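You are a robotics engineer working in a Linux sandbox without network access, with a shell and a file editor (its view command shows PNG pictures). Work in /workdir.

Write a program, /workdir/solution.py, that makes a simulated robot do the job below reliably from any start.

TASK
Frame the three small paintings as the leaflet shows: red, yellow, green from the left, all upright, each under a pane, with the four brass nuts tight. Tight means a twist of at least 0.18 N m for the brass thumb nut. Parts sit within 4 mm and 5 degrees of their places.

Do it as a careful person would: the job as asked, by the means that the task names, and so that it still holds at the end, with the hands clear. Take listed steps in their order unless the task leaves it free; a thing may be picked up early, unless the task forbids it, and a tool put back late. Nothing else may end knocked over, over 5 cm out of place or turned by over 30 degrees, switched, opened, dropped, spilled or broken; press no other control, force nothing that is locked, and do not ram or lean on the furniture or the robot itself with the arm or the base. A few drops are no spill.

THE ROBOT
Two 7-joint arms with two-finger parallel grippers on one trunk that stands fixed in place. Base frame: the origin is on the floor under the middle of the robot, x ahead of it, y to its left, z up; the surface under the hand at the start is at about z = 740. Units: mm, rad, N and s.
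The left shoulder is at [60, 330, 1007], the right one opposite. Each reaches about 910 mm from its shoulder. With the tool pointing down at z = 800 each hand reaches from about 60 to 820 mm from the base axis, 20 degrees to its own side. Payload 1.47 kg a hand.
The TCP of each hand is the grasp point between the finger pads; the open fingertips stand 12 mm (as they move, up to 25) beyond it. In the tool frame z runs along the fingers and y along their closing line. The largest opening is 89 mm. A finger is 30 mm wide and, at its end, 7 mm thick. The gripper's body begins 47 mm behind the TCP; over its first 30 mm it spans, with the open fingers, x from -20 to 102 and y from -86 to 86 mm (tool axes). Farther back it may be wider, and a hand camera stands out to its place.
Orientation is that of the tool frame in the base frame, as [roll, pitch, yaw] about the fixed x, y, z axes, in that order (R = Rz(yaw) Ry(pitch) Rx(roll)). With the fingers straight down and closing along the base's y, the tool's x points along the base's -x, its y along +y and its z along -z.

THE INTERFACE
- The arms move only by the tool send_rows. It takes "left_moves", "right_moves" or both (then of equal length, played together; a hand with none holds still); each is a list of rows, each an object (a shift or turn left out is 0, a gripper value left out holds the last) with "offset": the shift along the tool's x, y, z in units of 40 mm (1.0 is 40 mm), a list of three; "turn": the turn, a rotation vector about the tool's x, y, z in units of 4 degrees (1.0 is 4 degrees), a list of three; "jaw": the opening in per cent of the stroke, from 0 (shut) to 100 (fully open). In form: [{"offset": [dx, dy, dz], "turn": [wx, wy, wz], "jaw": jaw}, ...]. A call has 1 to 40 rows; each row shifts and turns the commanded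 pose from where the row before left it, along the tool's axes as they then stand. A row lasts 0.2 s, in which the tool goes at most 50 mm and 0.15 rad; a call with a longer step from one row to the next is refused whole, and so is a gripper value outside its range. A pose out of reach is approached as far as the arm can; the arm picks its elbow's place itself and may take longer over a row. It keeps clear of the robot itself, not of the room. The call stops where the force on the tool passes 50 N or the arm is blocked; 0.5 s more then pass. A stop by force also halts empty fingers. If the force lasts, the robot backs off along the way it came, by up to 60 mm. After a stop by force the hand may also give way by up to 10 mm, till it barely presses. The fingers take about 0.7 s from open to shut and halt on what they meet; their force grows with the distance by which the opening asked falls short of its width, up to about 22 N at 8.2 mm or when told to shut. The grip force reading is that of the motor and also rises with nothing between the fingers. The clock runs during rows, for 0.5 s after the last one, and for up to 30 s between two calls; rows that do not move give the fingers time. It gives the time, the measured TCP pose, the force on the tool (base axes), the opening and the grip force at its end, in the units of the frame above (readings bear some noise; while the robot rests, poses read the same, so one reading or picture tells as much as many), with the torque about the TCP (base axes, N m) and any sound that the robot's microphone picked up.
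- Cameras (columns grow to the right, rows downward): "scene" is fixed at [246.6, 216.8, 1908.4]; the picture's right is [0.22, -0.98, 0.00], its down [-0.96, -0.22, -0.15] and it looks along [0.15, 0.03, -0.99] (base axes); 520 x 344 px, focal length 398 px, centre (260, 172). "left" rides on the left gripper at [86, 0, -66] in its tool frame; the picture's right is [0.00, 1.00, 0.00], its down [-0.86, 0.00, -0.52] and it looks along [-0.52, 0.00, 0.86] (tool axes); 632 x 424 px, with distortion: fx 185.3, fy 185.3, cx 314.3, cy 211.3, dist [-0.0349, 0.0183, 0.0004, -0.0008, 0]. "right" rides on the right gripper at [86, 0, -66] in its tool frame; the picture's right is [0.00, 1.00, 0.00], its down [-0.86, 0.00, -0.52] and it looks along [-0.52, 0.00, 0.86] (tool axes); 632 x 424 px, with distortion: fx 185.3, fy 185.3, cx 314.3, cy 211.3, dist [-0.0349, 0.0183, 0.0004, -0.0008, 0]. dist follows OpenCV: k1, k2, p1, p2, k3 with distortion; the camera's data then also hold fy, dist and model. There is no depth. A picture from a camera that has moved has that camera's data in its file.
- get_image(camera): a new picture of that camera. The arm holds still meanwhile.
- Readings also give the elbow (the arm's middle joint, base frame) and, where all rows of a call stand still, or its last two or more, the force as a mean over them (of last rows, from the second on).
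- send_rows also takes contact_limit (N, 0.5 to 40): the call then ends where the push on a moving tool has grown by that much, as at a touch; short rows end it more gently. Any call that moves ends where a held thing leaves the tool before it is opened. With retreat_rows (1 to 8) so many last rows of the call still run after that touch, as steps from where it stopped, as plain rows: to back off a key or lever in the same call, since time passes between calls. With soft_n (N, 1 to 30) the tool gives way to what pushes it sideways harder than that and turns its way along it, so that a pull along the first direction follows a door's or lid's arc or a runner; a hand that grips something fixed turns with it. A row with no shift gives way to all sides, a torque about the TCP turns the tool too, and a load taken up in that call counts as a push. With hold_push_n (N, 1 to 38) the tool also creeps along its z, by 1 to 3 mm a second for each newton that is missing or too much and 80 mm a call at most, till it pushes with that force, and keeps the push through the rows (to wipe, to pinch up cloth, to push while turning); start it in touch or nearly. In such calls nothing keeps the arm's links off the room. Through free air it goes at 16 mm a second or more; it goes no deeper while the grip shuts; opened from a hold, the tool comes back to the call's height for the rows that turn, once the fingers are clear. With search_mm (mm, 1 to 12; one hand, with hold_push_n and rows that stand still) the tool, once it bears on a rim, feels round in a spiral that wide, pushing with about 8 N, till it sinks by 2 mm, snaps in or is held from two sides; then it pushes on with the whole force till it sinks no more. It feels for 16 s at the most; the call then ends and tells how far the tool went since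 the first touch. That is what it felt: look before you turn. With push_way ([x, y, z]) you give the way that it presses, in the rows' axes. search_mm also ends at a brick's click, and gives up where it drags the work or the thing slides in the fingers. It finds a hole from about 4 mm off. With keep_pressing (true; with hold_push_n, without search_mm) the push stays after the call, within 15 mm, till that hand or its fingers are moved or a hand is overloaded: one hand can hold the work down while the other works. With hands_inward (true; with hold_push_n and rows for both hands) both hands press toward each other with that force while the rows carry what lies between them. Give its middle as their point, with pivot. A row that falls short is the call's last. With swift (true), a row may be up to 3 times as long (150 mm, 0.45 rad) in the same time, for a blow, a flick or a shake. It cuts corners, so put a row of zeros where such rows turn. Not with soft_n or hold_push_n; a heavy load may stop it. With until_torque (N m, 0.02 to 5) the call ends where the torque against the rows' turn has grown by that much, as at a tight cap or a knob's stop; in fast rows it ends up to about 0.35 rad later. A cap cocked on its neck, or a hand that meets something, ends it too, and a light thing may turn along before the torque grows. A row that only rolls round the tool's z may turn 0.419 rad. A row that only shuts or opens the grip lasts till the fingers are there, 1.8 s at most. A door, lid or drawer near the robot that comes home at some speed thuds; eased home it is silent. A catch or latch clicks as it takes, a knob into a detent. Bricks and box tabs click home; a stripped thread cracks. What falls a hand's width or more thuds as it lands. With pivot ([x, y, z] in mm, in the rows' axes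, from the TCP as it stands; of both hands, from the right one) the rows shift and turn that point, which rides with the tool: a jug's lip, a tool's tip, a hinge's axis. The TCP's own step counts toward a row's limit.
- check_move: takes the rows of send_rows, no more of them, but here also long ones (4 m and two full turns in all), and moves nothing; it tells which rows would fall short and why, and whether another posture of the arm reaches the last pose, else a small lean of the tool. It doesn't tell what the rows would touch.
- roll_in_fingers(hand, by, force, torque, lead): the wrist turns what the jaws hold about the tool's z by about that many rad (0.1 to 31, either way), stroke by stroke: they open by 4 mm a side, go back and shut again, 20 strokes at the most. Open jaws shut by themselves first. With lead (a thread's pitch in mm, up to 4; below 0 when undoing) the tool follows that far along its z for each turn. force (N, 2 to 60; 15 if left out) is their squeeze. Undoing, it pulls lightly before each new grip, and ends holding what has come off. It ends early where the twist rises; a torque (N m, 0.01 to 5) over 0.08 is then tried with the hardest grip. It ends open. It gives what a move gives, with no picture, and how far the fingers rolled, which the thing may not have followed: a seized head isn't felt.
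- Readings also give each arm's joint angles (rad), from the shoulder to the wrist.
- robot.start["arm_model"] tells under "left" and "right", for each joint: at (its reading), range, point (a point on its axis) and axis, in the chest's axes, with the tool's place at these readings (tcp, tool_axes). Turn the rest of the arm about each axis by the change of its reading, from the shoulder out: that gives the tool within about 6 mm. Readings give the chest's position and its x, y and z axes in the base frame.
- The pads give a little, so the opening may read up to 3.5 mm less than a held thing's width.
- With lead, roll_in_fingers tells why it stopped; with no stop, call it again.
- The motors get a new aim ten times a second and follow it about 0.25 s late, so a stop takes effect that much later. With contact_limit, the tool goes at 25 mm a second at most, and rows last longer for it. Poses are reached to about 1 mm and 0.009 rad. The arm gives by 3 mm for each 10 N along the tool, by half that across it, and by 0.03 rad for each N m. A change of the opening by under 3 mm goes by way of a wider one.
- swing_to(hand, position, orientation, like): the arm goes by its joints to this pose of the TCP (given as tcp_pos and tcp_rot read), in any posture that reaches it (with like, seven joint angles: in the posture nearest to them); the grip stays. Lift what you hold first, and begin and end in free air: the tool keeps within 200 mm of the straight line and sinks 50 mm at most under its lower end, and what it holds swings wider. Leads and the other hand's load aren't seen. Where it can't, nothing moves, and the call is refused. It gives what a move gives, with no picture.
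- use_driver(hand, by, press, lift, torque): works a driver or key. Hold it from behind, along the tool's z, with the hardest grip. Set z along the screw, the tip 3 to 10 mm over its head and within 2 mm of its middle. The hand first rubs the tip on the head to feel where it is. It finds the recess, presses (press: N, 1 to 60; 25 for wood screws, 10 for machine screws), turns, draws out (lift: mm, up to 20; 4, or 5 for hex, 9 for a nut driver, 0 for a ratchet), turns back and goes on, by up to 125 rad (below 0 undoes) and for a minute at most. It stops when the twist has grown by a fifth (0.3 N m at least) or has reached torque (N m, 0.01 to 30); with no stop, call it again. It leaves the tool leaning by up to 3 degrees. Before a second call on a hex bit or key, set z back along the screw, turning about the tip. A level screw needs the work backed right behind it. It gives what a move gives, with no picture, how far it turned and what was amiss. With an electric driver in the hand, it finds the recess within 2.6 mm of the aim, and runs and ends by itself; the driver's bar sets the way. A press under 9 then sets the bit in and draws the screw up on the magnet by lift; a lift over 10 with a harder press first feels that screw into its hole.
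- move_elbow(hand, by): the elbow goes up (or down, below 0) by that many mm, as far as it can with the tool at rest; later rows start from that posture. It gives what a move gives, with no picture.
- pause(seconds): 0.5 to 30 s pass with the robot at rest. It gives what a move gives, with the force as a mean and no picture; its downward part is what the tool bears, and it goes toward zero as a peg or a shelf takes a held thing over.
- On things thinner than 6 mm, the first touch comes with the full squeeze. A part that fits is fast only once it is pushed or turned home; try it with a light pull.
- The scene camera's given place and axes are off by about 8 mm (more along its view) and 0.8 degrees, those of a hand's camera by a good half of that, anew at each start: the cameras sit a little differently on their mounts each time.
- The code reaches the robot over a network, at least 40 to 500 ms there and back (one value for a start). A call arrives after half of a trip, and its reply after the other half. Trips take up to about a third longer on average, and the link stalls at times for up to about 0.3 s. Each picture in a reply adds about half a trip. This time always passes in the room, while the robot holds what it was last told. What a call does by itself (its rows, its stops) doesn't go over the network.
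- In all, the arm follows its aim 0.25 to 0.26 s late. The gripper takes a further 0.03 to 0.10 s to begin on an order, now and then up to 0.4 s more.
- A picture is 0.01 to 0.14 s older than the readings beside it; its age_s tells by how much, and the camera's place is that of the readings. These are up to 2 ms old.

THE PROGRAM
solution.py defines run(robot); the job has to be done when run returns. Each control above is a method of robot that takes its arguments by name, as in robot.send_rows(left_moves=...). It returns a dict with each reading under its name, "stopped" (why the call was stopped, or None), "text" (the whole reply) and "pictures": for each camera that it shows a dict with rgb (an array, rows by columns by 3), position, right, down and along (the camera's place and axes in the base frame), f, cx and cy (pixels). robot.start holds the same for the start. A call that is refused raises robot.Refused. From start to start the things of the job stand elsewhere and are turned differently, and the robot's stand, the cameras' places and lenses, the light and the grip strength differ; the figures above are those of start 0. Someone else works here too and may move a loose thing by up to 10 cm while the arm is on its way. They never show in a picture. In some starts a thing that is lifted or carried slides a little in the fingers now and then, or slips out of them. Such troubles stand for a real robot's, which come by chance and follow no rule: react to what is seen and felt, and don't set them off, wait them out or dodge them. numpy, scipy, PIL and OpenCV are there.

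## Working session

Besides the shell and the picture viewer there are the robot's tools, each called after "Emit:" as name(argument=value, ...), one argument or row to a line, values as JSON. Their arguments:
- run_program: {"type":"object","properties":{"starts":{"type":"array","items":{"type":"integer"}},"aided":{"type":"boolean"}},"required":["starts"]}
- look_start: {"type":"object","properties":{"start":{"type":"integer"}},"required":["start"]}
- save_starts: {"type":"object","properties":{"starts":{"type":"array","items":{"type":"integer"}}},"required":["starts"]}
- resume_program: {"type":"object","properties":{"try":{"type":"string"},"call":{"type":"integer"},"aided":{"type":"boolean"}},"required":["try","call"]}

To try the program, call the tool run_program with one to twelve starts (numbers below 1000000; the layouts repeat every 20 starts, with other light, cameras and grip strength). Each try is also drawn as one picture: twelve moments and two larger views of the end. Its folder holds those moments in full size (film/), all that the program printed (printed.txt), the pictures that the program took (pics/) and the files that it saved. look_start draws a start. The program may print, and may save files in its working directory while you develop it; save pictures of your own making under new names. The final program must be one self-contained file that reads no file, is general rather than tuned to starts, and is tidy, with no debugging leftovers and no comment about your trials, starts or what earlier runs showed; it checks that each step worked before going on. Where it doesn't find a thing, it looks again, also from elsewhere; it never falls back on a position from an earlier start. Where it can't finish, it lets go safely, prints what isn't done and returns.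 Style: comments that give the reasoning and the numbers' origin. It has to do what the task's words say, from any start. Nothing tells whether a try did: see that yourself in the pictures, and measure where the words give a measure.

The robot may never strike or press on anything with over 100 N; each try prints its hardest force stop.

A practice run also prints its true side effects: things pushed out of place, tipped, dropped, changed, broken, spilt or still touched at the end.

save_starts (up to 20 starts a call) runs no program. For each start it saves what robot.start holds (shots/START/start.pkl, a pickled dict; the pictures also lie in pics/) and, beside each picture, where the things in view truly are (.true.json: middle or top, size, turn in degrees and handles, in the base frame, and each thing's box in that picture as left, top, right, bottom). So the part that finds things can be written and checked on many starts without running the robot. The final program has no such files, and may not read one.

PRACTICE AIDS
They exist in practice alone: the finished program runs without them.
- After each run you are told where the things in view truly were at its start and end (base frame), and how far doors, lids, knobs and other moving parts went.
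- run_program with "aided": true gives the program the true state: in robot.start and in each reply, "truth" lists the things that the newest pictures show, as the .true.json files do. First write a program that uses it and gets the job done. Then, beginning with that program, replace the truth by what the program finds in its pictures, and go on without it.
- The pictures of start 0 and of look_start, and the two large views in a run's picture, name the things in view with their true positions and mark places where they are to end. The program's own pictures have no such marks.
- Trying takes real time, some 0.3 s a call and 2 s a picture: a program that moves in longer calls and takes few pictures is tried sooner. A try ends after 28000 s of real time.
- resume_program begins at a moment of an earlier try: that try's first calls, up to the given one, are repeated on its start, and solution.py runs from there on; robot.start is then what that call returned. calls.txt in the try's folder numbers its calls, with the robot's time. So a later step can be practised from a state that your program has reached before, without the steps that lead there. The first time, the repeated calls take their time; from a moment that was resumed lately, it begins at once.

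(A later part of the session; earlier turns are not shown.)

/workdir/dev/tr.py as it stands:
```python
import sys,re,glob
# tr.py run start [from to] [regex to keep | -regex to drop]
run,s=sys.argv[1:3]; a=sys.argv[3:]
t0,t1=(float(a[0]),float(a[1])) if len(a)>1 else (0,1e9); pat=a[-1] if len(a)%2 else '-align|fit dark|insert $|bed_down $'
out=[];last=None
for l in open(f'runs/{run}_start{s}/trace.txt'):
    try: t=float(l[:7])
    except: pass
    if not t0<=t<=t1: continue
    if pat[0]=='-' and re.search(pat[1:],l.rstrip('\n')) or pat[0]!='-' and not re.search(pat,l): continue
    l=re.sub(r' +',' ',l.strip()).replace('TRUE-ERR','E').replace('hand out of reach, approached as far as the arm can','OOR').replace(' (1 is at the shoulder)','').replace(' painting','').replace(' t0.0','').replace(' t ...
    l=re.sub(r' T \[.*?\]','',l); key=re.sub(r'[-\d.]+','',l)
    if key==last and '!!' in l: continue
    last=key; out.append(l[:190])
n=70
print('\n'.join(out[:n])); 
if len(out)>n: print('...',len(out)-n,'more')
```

```bash
cd /workdir && ls src dev && wc -l src/*
```

```text
dev:
armlib.py
build.py
cal0.pkl
cam0.py
col.py
collect.py
data.py
ed.py
exp10.py
exp15.py
exp9.py
geo1.py
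geo2.py
geo3.py
geo4.py
hook.py
lay.py
lg.py
mock.py
n1.py
n2.py
n3.py
n4.py
n5.py
nuts.py
o1.py
o2.py
o3.py
off.py
p1.py
p2.py
slips.py
t1.py
t2.py
t3.py
t4.py
t5.py
t6.py
t7.py
t8.py
t9.py
tile.py
torture.py
tr.py
u1.py
u2.py
u3.py
u4.py
u5.py
u6.py
u7.py
u8.py
v1.py
v2.py
v3.py
v4.py
vt.py
w1.py

src:
a_geo.py
b_shapes.py
c_vision.py
d_search.py
e_hand.py
f_room.py
g_scout.py
h_job.py
   108 src/a_geo.py
   194 src/b_shapes.py
   241 src/c_vision.py
   138 src/d_search.py
   208 src/e_hand.py
   394 src/f_room.py
   387 src/g_scout.py
   371 src/h_job.py
  2041 total
```

```bash
cd /workdir && python dev/tr.py 023 23 150 290 '!!|untwist|TROUBLE' | head -60; echo -----; python dev/tr.py 023 38 405 445 | head -80
```

```text
154.3 untwist right [-0.37, 0.017, 1.082, 2.21, -0.019, 0.923, 0.728]
157.7 untwist -> 1.08
161.2 untwist left [0.054, -0.543, -0.653, 2.398, -0.346, 1.213, -0.401]
166.4 untwist left [-0.11, 0.503, 0.518, 1.625, -0.272, 1.087, 0.482]
179.1 untwist right [0.077, 0.667, 0.56, 1.405, -0.363, 1.178, 0.679]
185.9 untwist left [-0.134, -0.478, -0.497, 2.398, -0.241, 1.18, -0.485]
194.5 untwist right [-0.077, -0.476, -0.555, 2.395, -0.267, 1.171, -0.475]
198.7 untwist right [-0.326, -0.367, 0.595, 2.543, 0.258, 0.922, 0.079]
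264.6 untwist right [2.009, -0.438, -0.476, 2.665, -0.255, 0.888, 1.733]
275.4 !! right None ['right OOR: row 2 (row 2: joint 2, 4 at its end; short by 33.0 mm and 0.0 rad)'] [2.087, -2.014, -1.051, 3.159, -1.044, 2.012, 2.105] (105.9 -196.4 836.9 y-179.9 t0.4)
275.4 TROUBLE the right hand fell short of where it was sent
277.4 !! right None ["right OOR: row 2 (row 2: the arm would meet the robot's body; short by 12.0 mm and 0.0 rad)"] [2.157, -1.997, -0.965, 3.126, -0.97, 2.014, 2.143] (105.9 -196.5 849.6 y-
277.4 TROUBLE the right hand fell short of where it was sent
279.4 !! right None ["right OOR: row 1 (row 1: the arm would meet the robot's body; short by 13.0 mm and 0.0 rad)"] [2.159, -1.995, -0.965, 3.126, -0.97, 2.014, 2.143] (105.8 -196.5 849.5 y-
279.4 TROUBLE the right hand fell short of where it was sent
281.3 !! right None ["right OOR: row 1 (row 1: the arm would meet the robot's body; short by 13.0 mm and 0.0 rad)"] [2.159, -1.995, -0.965, 3.126, -0.97, 2.014, 2.143] (105.8 -196.5 849.5 y-
281.3 TROUBLE the right hand fell short of where it was sent
283.1 !! right None ["right OOR: row 1 (row 1: the arm would meet the robot's body; short by 14.0 mm and 0.0 rad)"] [2.159, -1.995, -0.965, 3.126, -0.97, 2.014, 2.143] (105.8 -196.5 849.5 y-
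283.1 TROUBLE the right hand fell short of where it was sent
285.0 !! right None ["right OOR: row 1 (row 1: the arm would meet the robot's body; short by 13.0 mm and 0.0 rad)"] [2.159, -1.995, -0.965, 3.126, -0.97, 2.014, 2.143] (105.8 -196.5 849.5 y-
285.0 TROUBLE the right hand fell short of where it was sent
286.7 !! right None ["right OOR: row 1 (row 1: the arm would meet the robot's body; short by 13.0 mm and 0.0 rad)"] [2.159, -1.995, -0.965, 3.126, -0.97, 2.014, 2.143] (105.8 -196.5 849.5 y-
286.7 TROUBLE the right hand fell short of where it was sent
288.6 !! right None ["right OOR: row 1 (row 1: the arm would meet the robot's body; short by 13.0 mm and 0.0 rad)"] [2.159, -1.995, -0.965, 3.126, -0.97, 2.014, 2.143] (105.8 -196.5 849.5 y-
288.6 TROUBLE the right hand fell short of where it was sent
289.5 !! right None ["right OOR: row 1 (row 1: the arm would meet the robot's body; short by 13.0 mm and 0.0 rad)"] [2.159, -1.995, -0.965, 3.126, -0.97, 2.014, 2.143] (105.8 -196.5 849.5 y-
-----
426.4 fit teal # [37] sup 1.00 n 72 moved [ 0.03 -0.02 -0.14] [-0.17 0.15 -0.05]
431.0 feel -> left 1.8 of 6.6 tips 744.6 part F [-1.1, -0.4, 2.7]
432.1 jaw -> 57: w 57.6 f 1 tips 744.9 F [-1.4, -2.5, 3.4]
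439.2 !! left stopped in row 1 (left hand): the force on the tool passed its limit at 50 N (the readings are from after the stop); the commanded pose is now the measured one [] [0.757, 1.112
439.2 jaw -> 0: w 0.1 f 20 tips 756.8 F [-0.1, 1.8, 1.7]
440.7 jaw -> 66: w 65.9 f 0 tips 748.6 F [0.1, 0.7, -0.3]
441.8 TROUBLE the fingers got no hold on the pane
441.8 fill ===== pane [ 0. 0. 20.]
441.8 inspect right pane (604.0 -41.4 755.5 y-90.6 t21.7)
```

```bash
cd /workdir && cat src/e_hand.py src/a_geo.py
```

```text
# ---------------------------------------------------------------------------
# One arm
# ---------------------------------------------------------------------------

STROKE = 88.7
SAFE = TABLE + 70            # nothing on the table is higher than a nut resting on a stud (63)
GUARD = 8.0                  # N at which a move below that height ends: far above the sensor's noise
# From the arm's model: the wrist's bending joint lies behind the TCP and beside the tool's axis.
# Upper arm and forearm are cranked: their lengths from joint to joint, and their cranks in rad.
WRIST_BACK, WRIST_ASIDE = 247.0, 76.0
UPPER_ARM, FOREARM = (297.7, 0.177), (351.2, 0.223)
REACH = 636.0                # the two are 649 together; the rest is kept to correct with
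WRIST_RANGE = 140.0          # the last joint ends at 175, and the elbow's swing takes up to 30 of that


def tool_pose(place, yaw, tilt=(0, 0, 0)):
    """The tool pointing down; at yaw 0 its camera is towards -x, at 180 towards +x."""
    return pose(place, yaw, tilt) @ DOWN


def jaw_row(opening):
    return {'jaw': min(100.0, 100 * opening / STROKE)}


def finger_points(width):
    """Points on the outside of both fingers and their links, in the tool's axes."""
    tip = fingertip(width)
    return np.array([(x, side * (width / 2 + y), tip - back) for side in (-1, 1) for x in (-15, 0, 15)
                     for y, back in ((0, 0), (7, 0), (11, 15), (22, 33), (42, 60))])


def finger_ends(width):
    """The middles of the two fingertips as they come down beside something of this width."""
    return np.array([(0, side * (width / 2 + 10), fingertip(width)) for side in (-1, 1)])


# The camera's housing, the gripper's body, and the wrist, which matters when the tool leans far.
BODY_POINTS = np.array([(x, side * y, z) for side in (-1, 1) for x, y, z in (
    (104, 24, -47), (104, 24, -90), (45, 70, -90), (-40, 70, -90), (-50, 45, -170), (-120, 45, -WRIST_BACK))])


class Hand:
    """Every move is worked out from the measured pose, so the arm's errors do not add up."""

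    def __init__(self, robot, side):
        self.robot, self.side, self.reply = robot, side, robot.start
        self.outward = 1 if side == 'left' else -1
        self.shoulder = np.array(robot.start['chest position']) + (60, 330 * self.outward, 0)
        self.camera = Camera()
        self.part = None         # what it holds ...
        self.grip = None         # ... the way in which it meant to ...
        self.held = None         # ... the part's pose in the tool's axes ...
        self.grip_width = None   # ... and the opening that it read then

    def read(self, name):
        return self.reply[f'{self.side}_{name}']

    def tool(self):
        tool = pose(self.read('tcp_pos'))
        tool[:3, :3] = Rotation.from_euler('xyz', self.read('tcp_rot')).as_matrix()
        return tool

    def bearing(self, tool):
        x, y, _ = apply(tool, (0, 0, -WRIST_BACK)) - self.shoulder
        return np.degrees(np.arctan2(y, x))

    def wrist(self, tool):
        """About how far the last joint is from the middle of its range at this pose."""
        return (yaw_of(tool @ DOWN) - self.bearing(tool)) % 360 - 180

    def stretch(self, tool):
        """How far the forearm's end must be from the shoulder."""
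        way = apply(tool, (0, 0, -WRIST_BACK)) - self.shoulder
        along = way @ tool[:3, 2]
        return np.hypot(np.linalg.norm(way - along * tool[:3, 2]) - WRIST_ASIDE, along)

    def within_reach(self, tool):
        """The same pose, drawn towards the shoulder as far as it takes."""
        inward = unit((self.shoulder - tool[:3, 3]) * (1, 1, 0))
        for _ in range(200):
            if self.stretch(tool) <= REACH:
                break
            tool = pose(4 * inward) @ tool
        return tool

    def outline(self):
        """Points on the gripper and on what it holds, in the tool's axes."""
        points = [finger_points(self.read('width')), BODY_POINTS]
        if self.part:
            points.append(corners(self.held, self.part.shape.solid))
        return np.vstack(points)

    def line(self, start, goal, step=45.0, unwound=None):
        """Poses from start to goal, a row apart. The yaw goes the way that the last joint can."""
        yaws = [self.bearing(tool) + 180 + self.wrist(tool) for tool in (start, goal)]
        if unwound is not None:
            yaws[0] += 360 * np.round((unwound - self.wrist(start)) / 360)
        ends = np.array([np.r_[tool[:3, 3], yaw, tilt_of(tool @ DOWN)] for tool, yaw in zip((start, goal), yaws)])
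        way = ends[1] - ends[0]
        count = int(max(np.linalg.norm(way[:3]) / step, (abs(way[3]) + np.linalg.norm(way[4:])) / 8)) + 1
        return [tool_pose(at[:3], at[3], at[4:]) for at in np.linspace(*ends, count + 1)[1:]]

    def unwound_wrist(self):
        """wrist() as the arm stands; near half a turn only the joint's reading tells which way round it is."""
        wrist, joint = self.wrist(self.tool()), self.outward * np.degrees(self.read('joint angles')[6])
        return wrist + 360 * np.round((joint - wrist) / 360)

    def twist(self):
        """How far the upper arm is rolled out of the upright plane through shoulder and hand."""
        return abs(np.degrees(self.read('joint angles')[2]))

    def untwist(self):
        """Swing the elbow back into that plane; left to drift, it runs the first joint into its stop."""
        tool = self.tool()
        x, y, height = apply(tool, (0, 0, -WRIST_BACK)) - self.shoulder
        out = np.hypot(x, y) - WRIST_ASIDE
        (upper, upper_bend), (fore, fore_bend) = UPPER_ARM, FOREARM
        span = min(np.hypot(out, height), upper + fore - 1)
        inner = np.arccos((upper ** 2 + span ** 2 - fore ** 2) / (2 * upper * span))
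        lift = np.arctan2(out, height) - inner - upper_bend
        bend = np.arccos((span ** 2 - upper ** 2 - fore ** 2) / (2 * upper * fore)) + upper_bend + fore_bend
        roll = self.outward * np.radians(self.unwound_wrist())
        like = [-self.outward * np.arctan2(y, x), lift, 0, bend, 0, np.pi - lift - bend, roll]
        try:
            self.reply = self.robot.swing_to(
                hand=self.side, position=tool[:3, 3].tolist(), like=[float(angle) for angle in like],
                orientation=Rotation.from_matrix(tool[:3, :3]).as_euler('xyz').tolist())
        except self.robot.Refused:
            return               # the next journey tries again from another place
        self.check_hold()

    def send(self, rows, **options):
        """Play rows; tells whether they were stopped."""
        for first in range(0, len(rows), 40):
            self.reply = self.robot.send_rows(**{self.side + '_moves': rows[first:first + 40]}, **options)
            if self.reply['stopped']:
                break
        self.check_hold()
        return self.reply['stopped']

    def check_hold(self):
        stopped = self.reply['stopped']
        if self.part and ('left the tool' in (stopped or '') or self.read('width') < self.grip_width - 4):
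            part, self.part = self.part, None
            part.falls_from(self.tool() @ self.held)
            raise Trouble(f'the {part.shape.name} slipped out of the {self.side} hand')

    def follow(self, path, opening=None, rest=2, **options):
        """Go through poses that should be free. The arm creeps on for a while, hence the rows of rest."""
        rows, last = [], self.tool()
        for tool in path:
            step = inverse(last) @ tool
            rows.append({'offset': (step[:3, 3] / 40).tolist(), 'turn': (turn_of(step) / 4).tolist()})
            last = tool
        if opening is not None:
            rows[0].update(jaw_row(opening))
        if self.send(rows + [{}] * rest, **options):
            raise Trouble(f'the {self.side} hand met something on its way')
        if np.linalg.norm(self.tool()[:3, 3] - last[:3, 3]) > 15:
            raise Trouble(f'the {self.side} hand fell short of where it was sent')

    def go(self, goal, step=45.0, rest=2, **options):
        self.follow(self.line(self.tool(), goal, step), rest=rest, **options)

    def rise(self, by):
        if by > 0:
            self.go(pose(by * UP) @ self.tool(), step=15.0, rest=0)

    def back_off(self, by):
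        self.go(self.tool() @ pose((0, 0, -by)), step=10.0, rest=0)

    def align(self, goal, points, level, height, tries=8, limit=GUARD):
        """Correct until the points (tool axes) are all where they should be, within these two tolerances.

        Each move ends with a new error of its own, so only part of what is left is corrected.
        """
        for attempt in range(tries):
            tool = self.tool()
            miss = apply(goal, points) - apply(tool, points)
            worst = max(np.linalg.norm(miss[:, :2], axis=1).max() / level, abs(miss[:, 2].mean()) / height)
            if worst < 1 + attempt / tries:
                return
            error, gain = inverse(tool) @ goal, 0.9 if abs(miss).max() > 2.5 else 0.65
            self.follow([tool @ pose(gain * error[:3, 3], tilt=gain * turn_of(error))], rest=1, contact_limit=limit)

    def feel(self, way, force):
        """Move by way (base axes) until the push has grown by force; gives how much of it was left."""
        start, length = self.tool(), np.linalg.norm(way)
        count = int(length / (1.5 if length < 12 else 3.0)) + 1
        self.send([{'offset': (start[:3, :3].T @ way / count / 40).tolist()}] * count, contact_limit=force)
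        return length - (self.tool()[:3, 3] - start[:3, 3]) @ way / length

    def jaw(self, opening):
        self.send([jaw_row(opening)])

    def release(self):
        """Open a little: the fingers are still beside the part, and maybe beside others."""
        part, self.part = self.part, None
        part.pose = self.tool() @ self.held
        self.jaw(self.grip_width + 12)

    def tips(self, wider=0):
        """The height of the lowest fingertip, as it is or as it would be with a wider opening."""
        return apply(self.tool(), finger_points(self.read('width') + wider))[:, 2].min()

    def view(self):
        picture = self.robot.get_image(camera=self.side)['pictures'][self.side]
        return View(picture, self.camera, self.tool(), self.read('width'))
"""Frames three small paintings in the leaflet's order: paintings, panes, mount, short rails, long rails, nuts.

Only the hand cameras are used. They find a part by its colour and outline, and then measure it by fitting
its edges in two close pictures. Each part is lowered into its seat with a light touch and is then felt to be
at the right height. A part that has fallen or been moved is looked for again, and one that only one arm can
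reach is handed over by way of the table.
"""

import functools
import itertools

import cv2
import numpy as np
from scipy.spatial.transform import Rotation

TABLE = 740.0                # height of the table; the frame's own height is measured
UP = np.array([0.0, 0.0, 1.0])
DOWN = np.diag([-1.0, 1.0, -1.0, 1.0])     # tool pointing down, camera towards -x


class Trouble(Exception):
    """A step did not work; the text says which."""


# ---------------------------------------------------------------------------
# Poses: 4 x 4 matrices in mm; angles in degrees
# ---------------------------------------------------------------------------

def pose(place=(0, 0, 0), yaw=0.0, tilt=(0, 0, 0)):
    """Turned by yaw about z, then by the rotation vector tilt, then put at place."""
    c, s = np.cos(np.radians(yaw)), np.sin(np.radians(yaw))
    result = np.eye(4)
    result[:3, :3] = cv2.Rodrigues(np.radians(tilt))[0] @ [[c, -s, 0], [s, c, 0], [0, 0, 1]]
    result[:3, 3] = place
    return result


def inverse(matrix):
    return np.linalg.inv(matrix)


def apply(matrix, points):
    return np.asarray(points, float) @ matrix[:3, :3].T + matrix[:3, 3]


def relative(matrix, points):
    """Points in the axes of a pose."""
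    return (np.asarray(points, float) - matrix[:3, 3]) @ matrix[:3, :3]


def turn_of(matrix):
    return np.degrees(Rotation.from_matrix(matrix[:3, :3]).as_rotvec())


def tilt_of(matrix):
    """The rotation vector that leans the upright onto the pose's z axis."""
    axis = np.array([-matrix[1, 2], matrix[0, 2], 0.0])
    size = np.linalg.norm(axis)
    return axis * np.degrees(np.arctan2(size, matrix[2, 2])) / max(size, 1e-9)


def yaw_of(matrix):
    return np.degrees(np.arctan2(matrix[1, 0] - matrix[0, 1], matrix[0, 0] + matrix[1, 1]))


def lean_of(matrix):
    return np.degrees(np.arccos(np.clip(matrix[2, 2], -1, 1)))


def apart(a, b):
    """Level distance between two poses."""
    return np.linalg.norm(a[:2, 3] - b[:2, 3])


def unit(vectors):
    return vectors / np.maximum(np.linalg.norm(vectors, axis=-1, keepdims=True), 1e-9)


def ramp(value, zero, one):
    return np.clip((value - zero) / (one - zero), 0, 1)


def box(length, width, bottom, top, x=0.0, y=0.0):
    return np.array([[x - length / 2, y - width / 2, bottom], [x + length / 2, y + width / 2, top]])


def corners(where, solid):
    return apply(where, list(itertools.product(*solid.T)))


def clearance(points, where, solids):
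    """The least distance of the points from boxes; below zero by as much as one lies under a box's top."""
    local = relative(where, points)[:, None]
    low, high = np.reshape(solids, (-1, 2, 3)).transpose(1, 0, 2)
    outside = np.linalg.norm(np.maximum(np.maximum(low - local, local - high), 0), axis=2)
    return np.where(outside > 0, outside, local[..., 2] - high[:, 2]).min()


def rays_hit(eye, points, boxes, reach):
    """Which rays from eye through points meet a box within reach times the point's distance."""
    way = points - eye
    way = np.where(abs(way) < 1e-9, 1e-9, way)
    hit = np.zeros(len(points), bool)
    for low, high in boxes:
        a, b = (low - eye) / way, (high - eye) / way
        enter, leave = np.minimum(a, b).max(1), np.maximum(a, b).min(1)
        hit |= (enter < leave) & (enter < reach) & (leave > 0)
    return hit
```

```bash
cd /workdir && cat src/f_room.py
```

```text
# ---------------------------------------------------------------------------
# What is known of the table, and plans that fit into it
# ---------------------------------------------------------------------------

AREA = (180, -640), (960, 900)       # the part of the room that the hands can reach, and a little more


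class Part:
    """A loose part. It is astray if it fell, was moved or did not go in: then it may lie anyhow, also on the work."""

    def __init__(self, shape, where, astray=False):
        self.shape, self.pose, self.astray = shape, where, astray
        self.bumps = []          # where the fingertips were to go in the tries to take it that failed

    def falls_from(self, where):
        self.pose, self.astray = pose((*where[:2, 3], TABLE + 8), yaw_of(where)), True

    def is_upset(self):
        """A nut falls back onto its collar from up to 48 degrees; a plate is too low to be met at a steep lean."""
        return lean_of(self.pose) > (25 if self.shape.holds is PLATE_HOLDS else 48)

    def grips(self):
        """The ways to take it as it lies."""
        usual = [] if self.is_upset() else grips_of(self.shape)
        if self.shape.holds is PLATE_HOLDS and lean_of(self.pose) > 10:
            return usual + sloping_grips(self)
        return usual or righting_grips(self)


class Seat:
    """Where a part belongs, in the frame's axes.

    entry   the height of the part's underside at which it first meets a rim or a stud
    lean_to   the way in which it may be pushed for its neighbours to have room
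    """

    def __init__(self, shape, place, yaw, entry, lean_to=(0, 0, 0)):
        self.shape, self.pose, self.entry, self.lean_to = shape, pose(place, yaw), entry, np.array(lean_to)
        self.solid = np.sort(apply(self.pose, shape.solid), 0)

    def goals(self, frame):
        return [frame @ self.pose @ pose(yaw=turn) for turn in self.shape.turns]

    def holds(self, frame, where):
        """Is a part at this pose in the seat, or can it be brought in without lifting it?"""
        if self.shape is NUT:
            return apart(frame @ self.pose, where) < 4
        # The play allows about 2 mm at the corners. A plate that hangs on its pocket's rim can be pushed in.
        leeway = (12, 5, 12) if self.shape.holds is PLATE_HOLDS else (3.5, 3.5, 2.5)
        return any(np.all(abs(corners(inverse(goal) @ where, self.shape.solid) - self.shape.hull) < leeway)
                   for goal in self.goals(frame))


# The leaflet's steps. Seen with the paintings upright, the frame's x runs to the right.
STEPS = [
    [Seat(shape, (k * PITCH, 0, POCKET_FLOOR), 0, FRAME_TOP) for k, shape in zip((-1, 0, 1), PAINTINGS)],
    [Seat(PANE, (k * PITCH, 0, POCKET_FLOOR + 6), 0, FRAME_TOP) for k in (-1, 0, 1)],
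    [Seat(MOUNT, (0, 0, FRAME_TOP), 0, STUD_TOP)],
    [Seat(SHORT_RAIL, (k * 133, 0, MOUNT_TOP), 90, STUD_TOP, (k, 0, 0)) for k in (-1, 1)],
    [Seat(LONG_RAIL, (0, k * 60, MOUNT_TOP), 0, STUD_TOP - 7, (0, k, 0)) for k in (-1, 1)],
    [Seat(NUT, (x, y, RAIL_TOP), 0, STUD_TOP) for x, y in STUDS],
]


class Grip:
    """A way to hold a part.

    tool    the tool's pose in the part's axes
    depth   how far the fingertips go past the part's top
    seats   whether the part can be put into its seat so
    laid    the part's pose over a level place as it is let go there
    """

    def __init__(self, tool, width, depth, cost=0.0, seats=False, laid=np.eye(4)):
        self.tool, self.width, self.depth, self.cost, self.seats, self.laid = tool, width, depth, cost, seats, laid
        self.open, self.shut = np.vstack([finger_points(width + 14), BODY_POINTS]), finger_points(width)


@functools.cache
def grips_of(shape):
    # A part may be fetched with the tool leaning, which reaches 4 mm farther for each degree.
    leans = (0, -10, 10, -20, 20) if shape.holds is PLATE_HOLDS else (0,) if shape is FRAME else (0, -10, 10)
    grips = []
    for (x, y, yaw, width), flip, lean in itertools.product(shape.holds, (0, 180), leans):
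        tool = (pose((x, y, shape.size[2] - shape.depth), yaw + flip) @ pose(tilt=(0, lean, 0))
                @ tool_pose(fingertip(width) * UP, 0))
        # A long rail's end shows in the picture only if it is the near one and lies under the camera.
        unseen_end = shape is LONG_RAIL and x * tool[0, 0] <= 0
        off_axis = shape is NUT and (x, y) != (0, 0)
        # A plate taken by its ends leaves the fingers little room, so that is the last resort.
        cost = 0.03 * np.hypot(x, y) + abs(lean) / 4 + 3 * unseen_end + 3 * off_axis + 13 * (width > 70)
        grips.append(Grip(tool, width, shape.depth, cost, not lean and not off_axis))
    return grips


def grip_to_turn(shape, tool, width, depth, cost, turned):
    """A grip with which the part is let go turned so, as soon as it or a fingertip touches the ground."""
    lowest = apply(turned, np.vstack([shape.hull, apply(tool, finger_points(width))]))[:, 2].min()
    return Grip(tool, width, depth, cost, laid=pose(-lowest * UP) @ turned)


def sloping_grips(part):
    """Ways to take a plate that leans on something, with the tool about upright and the pads across its slope.

    It is let go with the tool leaning up to 20 degrees the other way, and falls flat.
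    """
    shape, depth, grips = part.shape, 8, []
    for side in range(0, 360, 90):
        width, length = shape.size[:2] if side % 180 else shape.size[1::-1]
        rise, cant, level, _ = (part.pose @ pose(yaw=side))[2]
        if rise < 0.7 * abs(cant):
            continue
        for along, lean, yaw in itertools.product((0, -0.15, 0.15, -0.3, 0.3), (0, -10, 10, -20, 20), (0, 180)):
            slope = np.degrees(np.arctan2(rise, level)) + lean
            axes = pose(shape.size[2] * UP, side) @ pose((along * length, 0, 0), tilt=(0, slope, 0))
            tool = axes @ tool_pose((fingertip(width) - depth) * UP, yaw)
            cost = lean_of(part.pose @ axes) / 4 + 5 * abs(along)
            grips.append(grip_to_turn(shape, tool, width, depth, cost, pose(tilt=min(0, 20 - slope) * axes[:3, 1])))
    return grips


def righting_grips(part):
    """Ways to take a nut or rail that lies on its side or back, and to let it go turned towards upright.

    Over the table the tool can lean 25 degrees with its camera down, 50 with it up, and 42 sideways.
    That rights a part from its side, and brings a nut from its back onto its side.
    """
    shape, on_back = part.shape, lean_of(part.pose) > 135
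    upper_side = np.degrees(np.arctan2(part.pose[2, 1], part.pose[2, 0]))
    # Each way is: the tool's yaw, lean and offset along its x, the width held, and the turn before letting go.
    if shape is NUT:
        # It is held near the fingers' lower corner, which then stays clear of the ground. Where
        # there is no room to lean, it is first carried into the open as it lies.
        ways = [(0, -25, 9, 26, 75)] if on_back else [(0, -22, 9, 26, 68), (180, 40, -9, 26, 62)]
        yaws = [0] if on_back else range(0, 360, 90)
        ways += [(yaw, 0, x, 14 if yaw % 180 else 26, 0) for yaw in yaws for x in (-9, 9)]
        sides, past, depth = (range(0, 360, 15), 3.5, 15) if on_back else ([upper_side], 7, 19)
    else:
        ways = [(yaw, 0, x, 14, 42) for yaw in (-90, 90) for x in (0, -20, 20)]
        sides, past, depth = [90 * np.sign(upper_side)], shape.depth - 12, shape.depth
    grips = []
    for side, (yaw, lean, x, width, turn) in itertools.product(sides, ways):
        # These axes have z upwards as the part lies, and y along the line that it is to be turned about.
        lying = pose((shape.size[2] / 2 + (shape is NUT)) * UP, side) @ pose(tilt=(0, 180 if on_back else 90, 0))
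        tool = lying @ pose(yaw=yaw) @ pose(tilt=(0, lean, 0)) @ tool_pose((x, 0, fingertip(width) - past), 0)
        turned = pose(yaw=side) @ pose(tilt=(0, turn, 0)) @ inverse(lying)
        grips.append(grip_to_turn(shape, tool, width, depth, 0 if turn else 12, turned))
    return grips


class Move:
    """One hand takes a part to a goal: its seat, or (seat None) a place to be picked up from again."""

    def __init__(self, cost, hand=None, grip=None, goal=None, seat=None):
        self.cost, self.hand, self.grip, self.goal, self.seat = cost, hand, grip, goal, seat


def cheapest(moves):
    return min(moves, key=lambda move: move.cost, default=Move(np.inf))


class Room:
    def __init__(self, hands):
        self.hands = hands
        self.frame = self.leaflet = None
        self.loose = []          # parts that were seen lying about
        self.filled = []         # seats that have their part
        self.rests = []          # level places that a part was taken from
        self.vacant = []         # seats that have been felt to be empty since a part was last picked up
        self.sweeps = {}         # what seat_cost has worked out for nuts
        self.sheet = self.bare = self.rim = None     # the table from above, its free cells, its outline

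    def has(self, shape):
        return any(seat.shape is shape for seat in self.filled)

    def on_studs(self):
        return [seat for seat in self.filled if seat.pose[2, 3] >= FRAME_TOP]

    def covers(self, but=None):
        """The rails and nuts that are in place, as things that stand in a camera's way."""
        return [(self.frame @ seat.pose, seat.shape) for seat in self.on_studs()
                if seat is not but and seat.shape is not MOUNT]

    def bare_edges(self):
        """The frame's own edges. In a filled pocket the plate's edge shows better, and would pass for the rim."""
        outline, *pockets = FRAME.edges
        return [outline] + [pocket for pocket, seat in zip(pockets, STEPS[0]) if seat not in self.filled]

    def landmarks(self):
        """Edges that have no play on the frame: its studs, the nuts on them, and its own while they show."""
        stud = [stud_edges(RAIL_TOP if self.has(SHORT_RAIL) else MOUNT_TOP)]
        marks = [] if self.has(MOUNT) else self.bare_edges()
        for seat in STEPS[-1]:
            place = seat.pose[:3, 3]
            marks += ([edges.shifted(place) for edges in NUT.edges] if seat in self.filled
                      else [edges.shifted(place * (1, 1, 0)) for edges in stud])
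        return marks

    def seat_of(self, part):
        """The seat that a loose part has got into by itself, or without all having gone to plan."""
        return next((seat for step in STEPS for seat in step if seat.shape is part.shape
                     and seat not in self.filled and seat.holds(self.frame, part.pose)), None)

    def known(self, but=None):
        """The pose and shape of every part whose place is sure, loose or seated."""
        return ([(part.pose, part.shape) for part in self.loose if part is not but and not part.astray]
                + [(self.frame @ seat.pose, seat.shape) for seat in self.filled])

    def screens(self, part, where):
        """What may hide the edges of a part that lies there, or be taken for them."""
        screens = [(other, shape) for other, shape in self.known(but=part)
                   if (shape.size[2] > 10 or shape is part.shape is PANE) and apart(other, where) < 250]
        beside_frame = not within(*relative(self.frame, where[:3, 3])[:2], *FRAME.size[:2])
        return screens + [(self.frame, FRAME)] * beside_frame

    def can_lie(self, part, where):
        """Not in the air, not inside the work, not in a seat that is empty, and not where its like is known to be."""
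        hull, middle = apply(where, part.shape.hull), apply(where @ part.shape.middle, [(0, 0, 0)])
        # Away from the frame nothing is higher than a pane on its tray, 18 mm.
        return (-4 < hull[:, 2].min() - TABLE < (60 if self.at_frame(hull) else 22)
                and (part.shape is NUT or self.above_ground(middle) > 0)
                and not any(seat.shape is part.shape and seat.holds(self.frame, where) for seat in self.vacant)
                and not any(clearance(middle, other, shape.solid) < 1.5
                            for other, shape in self.known(but=part) if shape.colour == part.shape.colour))

    def at_frame(self, points):
        """Is one of the points over the frame, or within 20 mm of it?"""
        return clearance(points, self.frame, box(330, 184, -9, 99)) < 0

    def above_ground(self, points):
        """How far points stay clear of the table and the work."""
        solids = FRAME_SOLIDS + [seat.solid for seat in self.filled]
        return min(points[:, 2].min() - TABLE, clearance(points, self.frame, solids))

    def clear_of_furniture(self, points):
        """Clear of the leaflet, and of the robot's stand with the feet of the arms?"""
        if self.leaflet is not None and clearance(points, self.leaflet, LEAFLET + [[-10, 0, 0], [0, 0, 0]]) <= 0:
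            return False
        return points[:, 0].min() > 135

    def pose_cost(self, hand, tool, width):
        """Infinite if the hand cannot work at this pose; above zero near its limits."""
        stretch = max(hand.stretch(tool), hand.stretch(pose(50 * UP) @ tool))
        wrist = abs(hand.wrist(tool)) + lean_of(tool @ DOWN) * 0.7
        if stretch > REACH or wrist > WRIST_RANGE:
            return np.inf
        if not self.clear_of_furniture(apply(tool, np.vstack([finger_points(width + 14), BODY_POINTS]))):
            return np.inf
        # A lean across the arm's plane twists the forearm.
        across = np.degrees(np.arcsin(abs((pose(yaw=-hand.bearing(tool)) @ tool)[1, 2])))
        return max(0, stretch - REACH + 12) / 6 + max(0, wrist - 100) / 20 + max(0, across - 20) / 2

    def grip_cost(self, hand, part, where, grip):
        """The same for gripping a part at `where`, with the room that the fingers have there."""
        tool = where @ grip.tool
        cost = grip.cost + self.pose_cost(hand, tool, grip.width)
        if np.isinf(cost):
            return cost
        points = apply(tool, grip.open)
        gap = min([clearance(points, self.frame, FRAME_SOLIDS + [seat.solid for seat in self.filled])]
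                  + [clearance(points, other.pose, other.shape.solid) for other in self.loose if other is not part])
        sunk = -min(gap, self.above_ground(apply(tool, grip.shut)))
        tips = apply(tool, finger_ends(grip.width))
        cost += sum(12 * ramp(np.linalg.norm(tips[:, None] - bump, axis=2).min(), 45, 0) for bump in part.bumps)
        # What is not bare table may be a tray's rim, which is 10 mm high.
        cost += 2 * sum(tip[2] < TABLE + 5 and not self.sheet.at(self.bare, tip) for tip in tips)
        return cost + 1.5 * np.clip(6 - gap, 0, 6) + 4 * max(0, sunk - 0.8)

    def seat_cost(self, hand, goal, grip, shape):
        """The same for putting a part into its seat; a nut is turned there in strokes of 140 degrees."""
        tool = goal @ grip.tool
        if shape is not NUT:
            return self.pose_cost(hand, tool, grip.width)
        key = hand, tuple(tool.round(3).flat)        # a nut's many grips and turns come to a few tool poses
        if key not in self.sweeps:
            sweep = (self.pose_cost(hand, tool @ pose(yaw=turn), grip.width) for turn in range(0, 141, 20))
            self.sweeps[key] = max(sweep) if hand.wrist(tool) > 0 else np.inf
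        return self.sweeps[key]

    def seat_costs(self, seat, frame):
        """For each hand and grip the best way to seat the part."""
        return [cheapest(Move(self.seat_cost(hand, goal, grip, seat.shape), hand, grip, goal, seat)
                         for goal in seat.goals(frame))
                for hand in self.hands for grip in grips_of(seat.shape) if grip.seats]

    def moves_from(self, part, where, endings):
        for end in endings:
            if np.isfinite(end.cost):
                yield Move(end.cost + self.grip_cost(end.hand, part, where, end.grip),
                           end.hand, end.grip, end.goal, end.seat)

    def direct(self, part, seat):
        return cheapest(self.moves_from(part, part.pose, self.seat_costs(seat, self.frame)))

    def free_cells(self, but=None):
        free = self.bare.copy()
        for where, solid in [(part.pose, part.shape.solid) for part in self.loose if part is not but]:
            free[self.sheet.polygon(corners(where, solid + [[-6], [6]]))] = 0
        return free

    def resting_places(self, part, keep_free):
        """Level poses at which the part can be put down, the nearest to both arms first."""
        free = self.free_cells(but=part)
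        free[self.sheet.polygon(corners(self.frame, FRAME.solid + [[-12], [12]]))] = 0
        if keep_free is not None:
            free[self.sheet.polygon(keep_free)] = 0
        length, width, _ = part.shape.size
        # The fingers need 16 mm on the two sides that they hold; elsewhere 6 will do.
        length, width = (length + 32, width + 12) if part.shape.holds[0][2] else (length + 12, width + 32)
        if part.shape is NUT:    # it may be held from any side, and may roll
            length = width = 70
        places = []
        for yaw in range(0, 180, 30):
            score, _ = self.sheet.match([free], lambda x, y: 1.0 * within(x, y, length, width),
                                        np.hypot(length, width) / 2, [yaw])
            # The middle of a free patch is safer than its edge, so the patches are thinned first.
            fits = (score > 0.999).astype(np.uint8)
            depth = cv2.distanceTransform(fits, cv2.DIST_L2, 3)
            fits = (depth > 0) & (depth >= np.minimum(cv2.dilate(depth, np.ones((9, 9), np.uint8)), 4))
            _, first = np.unique(self.sheet.points[fits] // 24, axis=0, return_index=True)
            places += [pose(point, yaw) for point in self.sheet.points[fits][first]]
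        if keep_free is None and lean_of(part.pose) < 10:
            places += [rest.pose for rest in self.rests if np.array_equal(rest.shape.size[:2], part.shape.size[:2])
                       and all(apart(rest.pose, other.pose) > 70 for other in self.loose)]
        middle = pose((470, 0, 0))
        return sorted(places, key=lambda where: apart(where, middle) + 0.3 * apart(where, part.pose))

    def by_way_of_table(self, part, seat, starts=None, keep_free=None):
        """The best move to a resting place from which the part can then be seated.

        starts limits the hands and grips, as for a part that is already held.
        """
        starts = starts or [Move(self.grip_cost(hand, part, part.pose, grip), hand, grip)
                            for grip in part.grips() for hand in self.hands]
        starts = sorted((move for move in starts if np.isfinite(move.cost)), key=lambda move: move.cost)[:8]
        endings = self.seat_costs(seat, self.frame) if seat else []
        found = []
        for place in self.resting_places(part, keep_free):
            for where in (place, place @ pose(yaw=180)):
                move = cheapest(Move(start.cost + self.grip_cost(start.hand, part, where @ start.grip.laid, start.grip),
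                                     start.hand, start.grip, where @ start.grip.laid) for start in starts)
                if seat and np.isfinite(move.cost):
                    move.cost += cheapest(self.moves_from(part, where, endings)).cost
                if np.isfinite(move.cost):
                    found.append(move)
            if len(found) > 24:
                break
        return cheapest(found)

    def plan(self, part, seat):
        if part.is_upset():
            return self.by_way_of_table(part, None)
        move = self.direct(part, seat)
        if move.cost > 12:
            detour = self.by_way_of_table(part, seat)
            detour.cost += 12
            move = cheapest([move, detour])
        return move

    def workable(self, frame):
        """Can every empty seat be reached if the frame lies there? The nuts' are the hardest."""
        seats = [seat for step in STEPS[::-1] for seat in step if seat not in self.filled]
        return all(np.isfinite(cheapest(self.seat_costs(seat, frame)).cost) for seat in seats)

    def frame_shift(self):
        """The shortest slide of the frame over the bare table that makes it workable.

        Gives the shift, the corners of the ground that it sweeps, and the loose parts in the way.
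        """
        free = self.bare.copy()
        # Beside a part the table was hidden from the cameras for some 15 mm.
        for where, solid in [(part.pose, part.shape.solid) for part in self.loose] + [(self.frame, FRAME.solid)]:
            free[self.sheet.polygon(corners(where, solid + [[-16], [16]]))] = 1
        # It may overhang the table's edge by a little.
        free[self.sheet.polygon(widened(self.rim, 25)) & ~self.sheet.polygon(widened(self.rim, -8))] = 1
        options = []
        for shift in itertools.product(range(-130, 41, 10), range(-100, 101, 10), [0]):
            solid = FRAME.solid + [[-5], [5]]
            swept = np.vstack([corners(self.frame, solid), corners(pose(shift) @ self.frame, solid)])
            cells = self.sheet.polygon(swept)
            if np.count_nonzero(cells & (free == 0)) < 12:
                blocking = [part for part in self.loose
                            if (cells & self.sheet.polygon(corners(part.pose, part.shape.solid))).any()]
                options.append((np.linalg.norm(shift) + 80 * len(blocking), np.array(shift, float), swept, blocking))
        for _, shift, swept, blocking in sorted(options, key=lambda option: option[0]):
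            # 5 mm short of the aim must do too, for the frame gives a little in the fingers.
            if shift.any() and self.workable(pose(shift - 5 * unit(shift)) @ self.frame):
                return shift, swept, blocking
        raise Trouble('there is no place for the frame at which the hands reach all of it')


def widened(outline, by):
    """A convex outline with its corners moved out along both axes."""
    return outline + by * np.sign(outline - (outline.min(0) + outline.max(0)) / 2)
```

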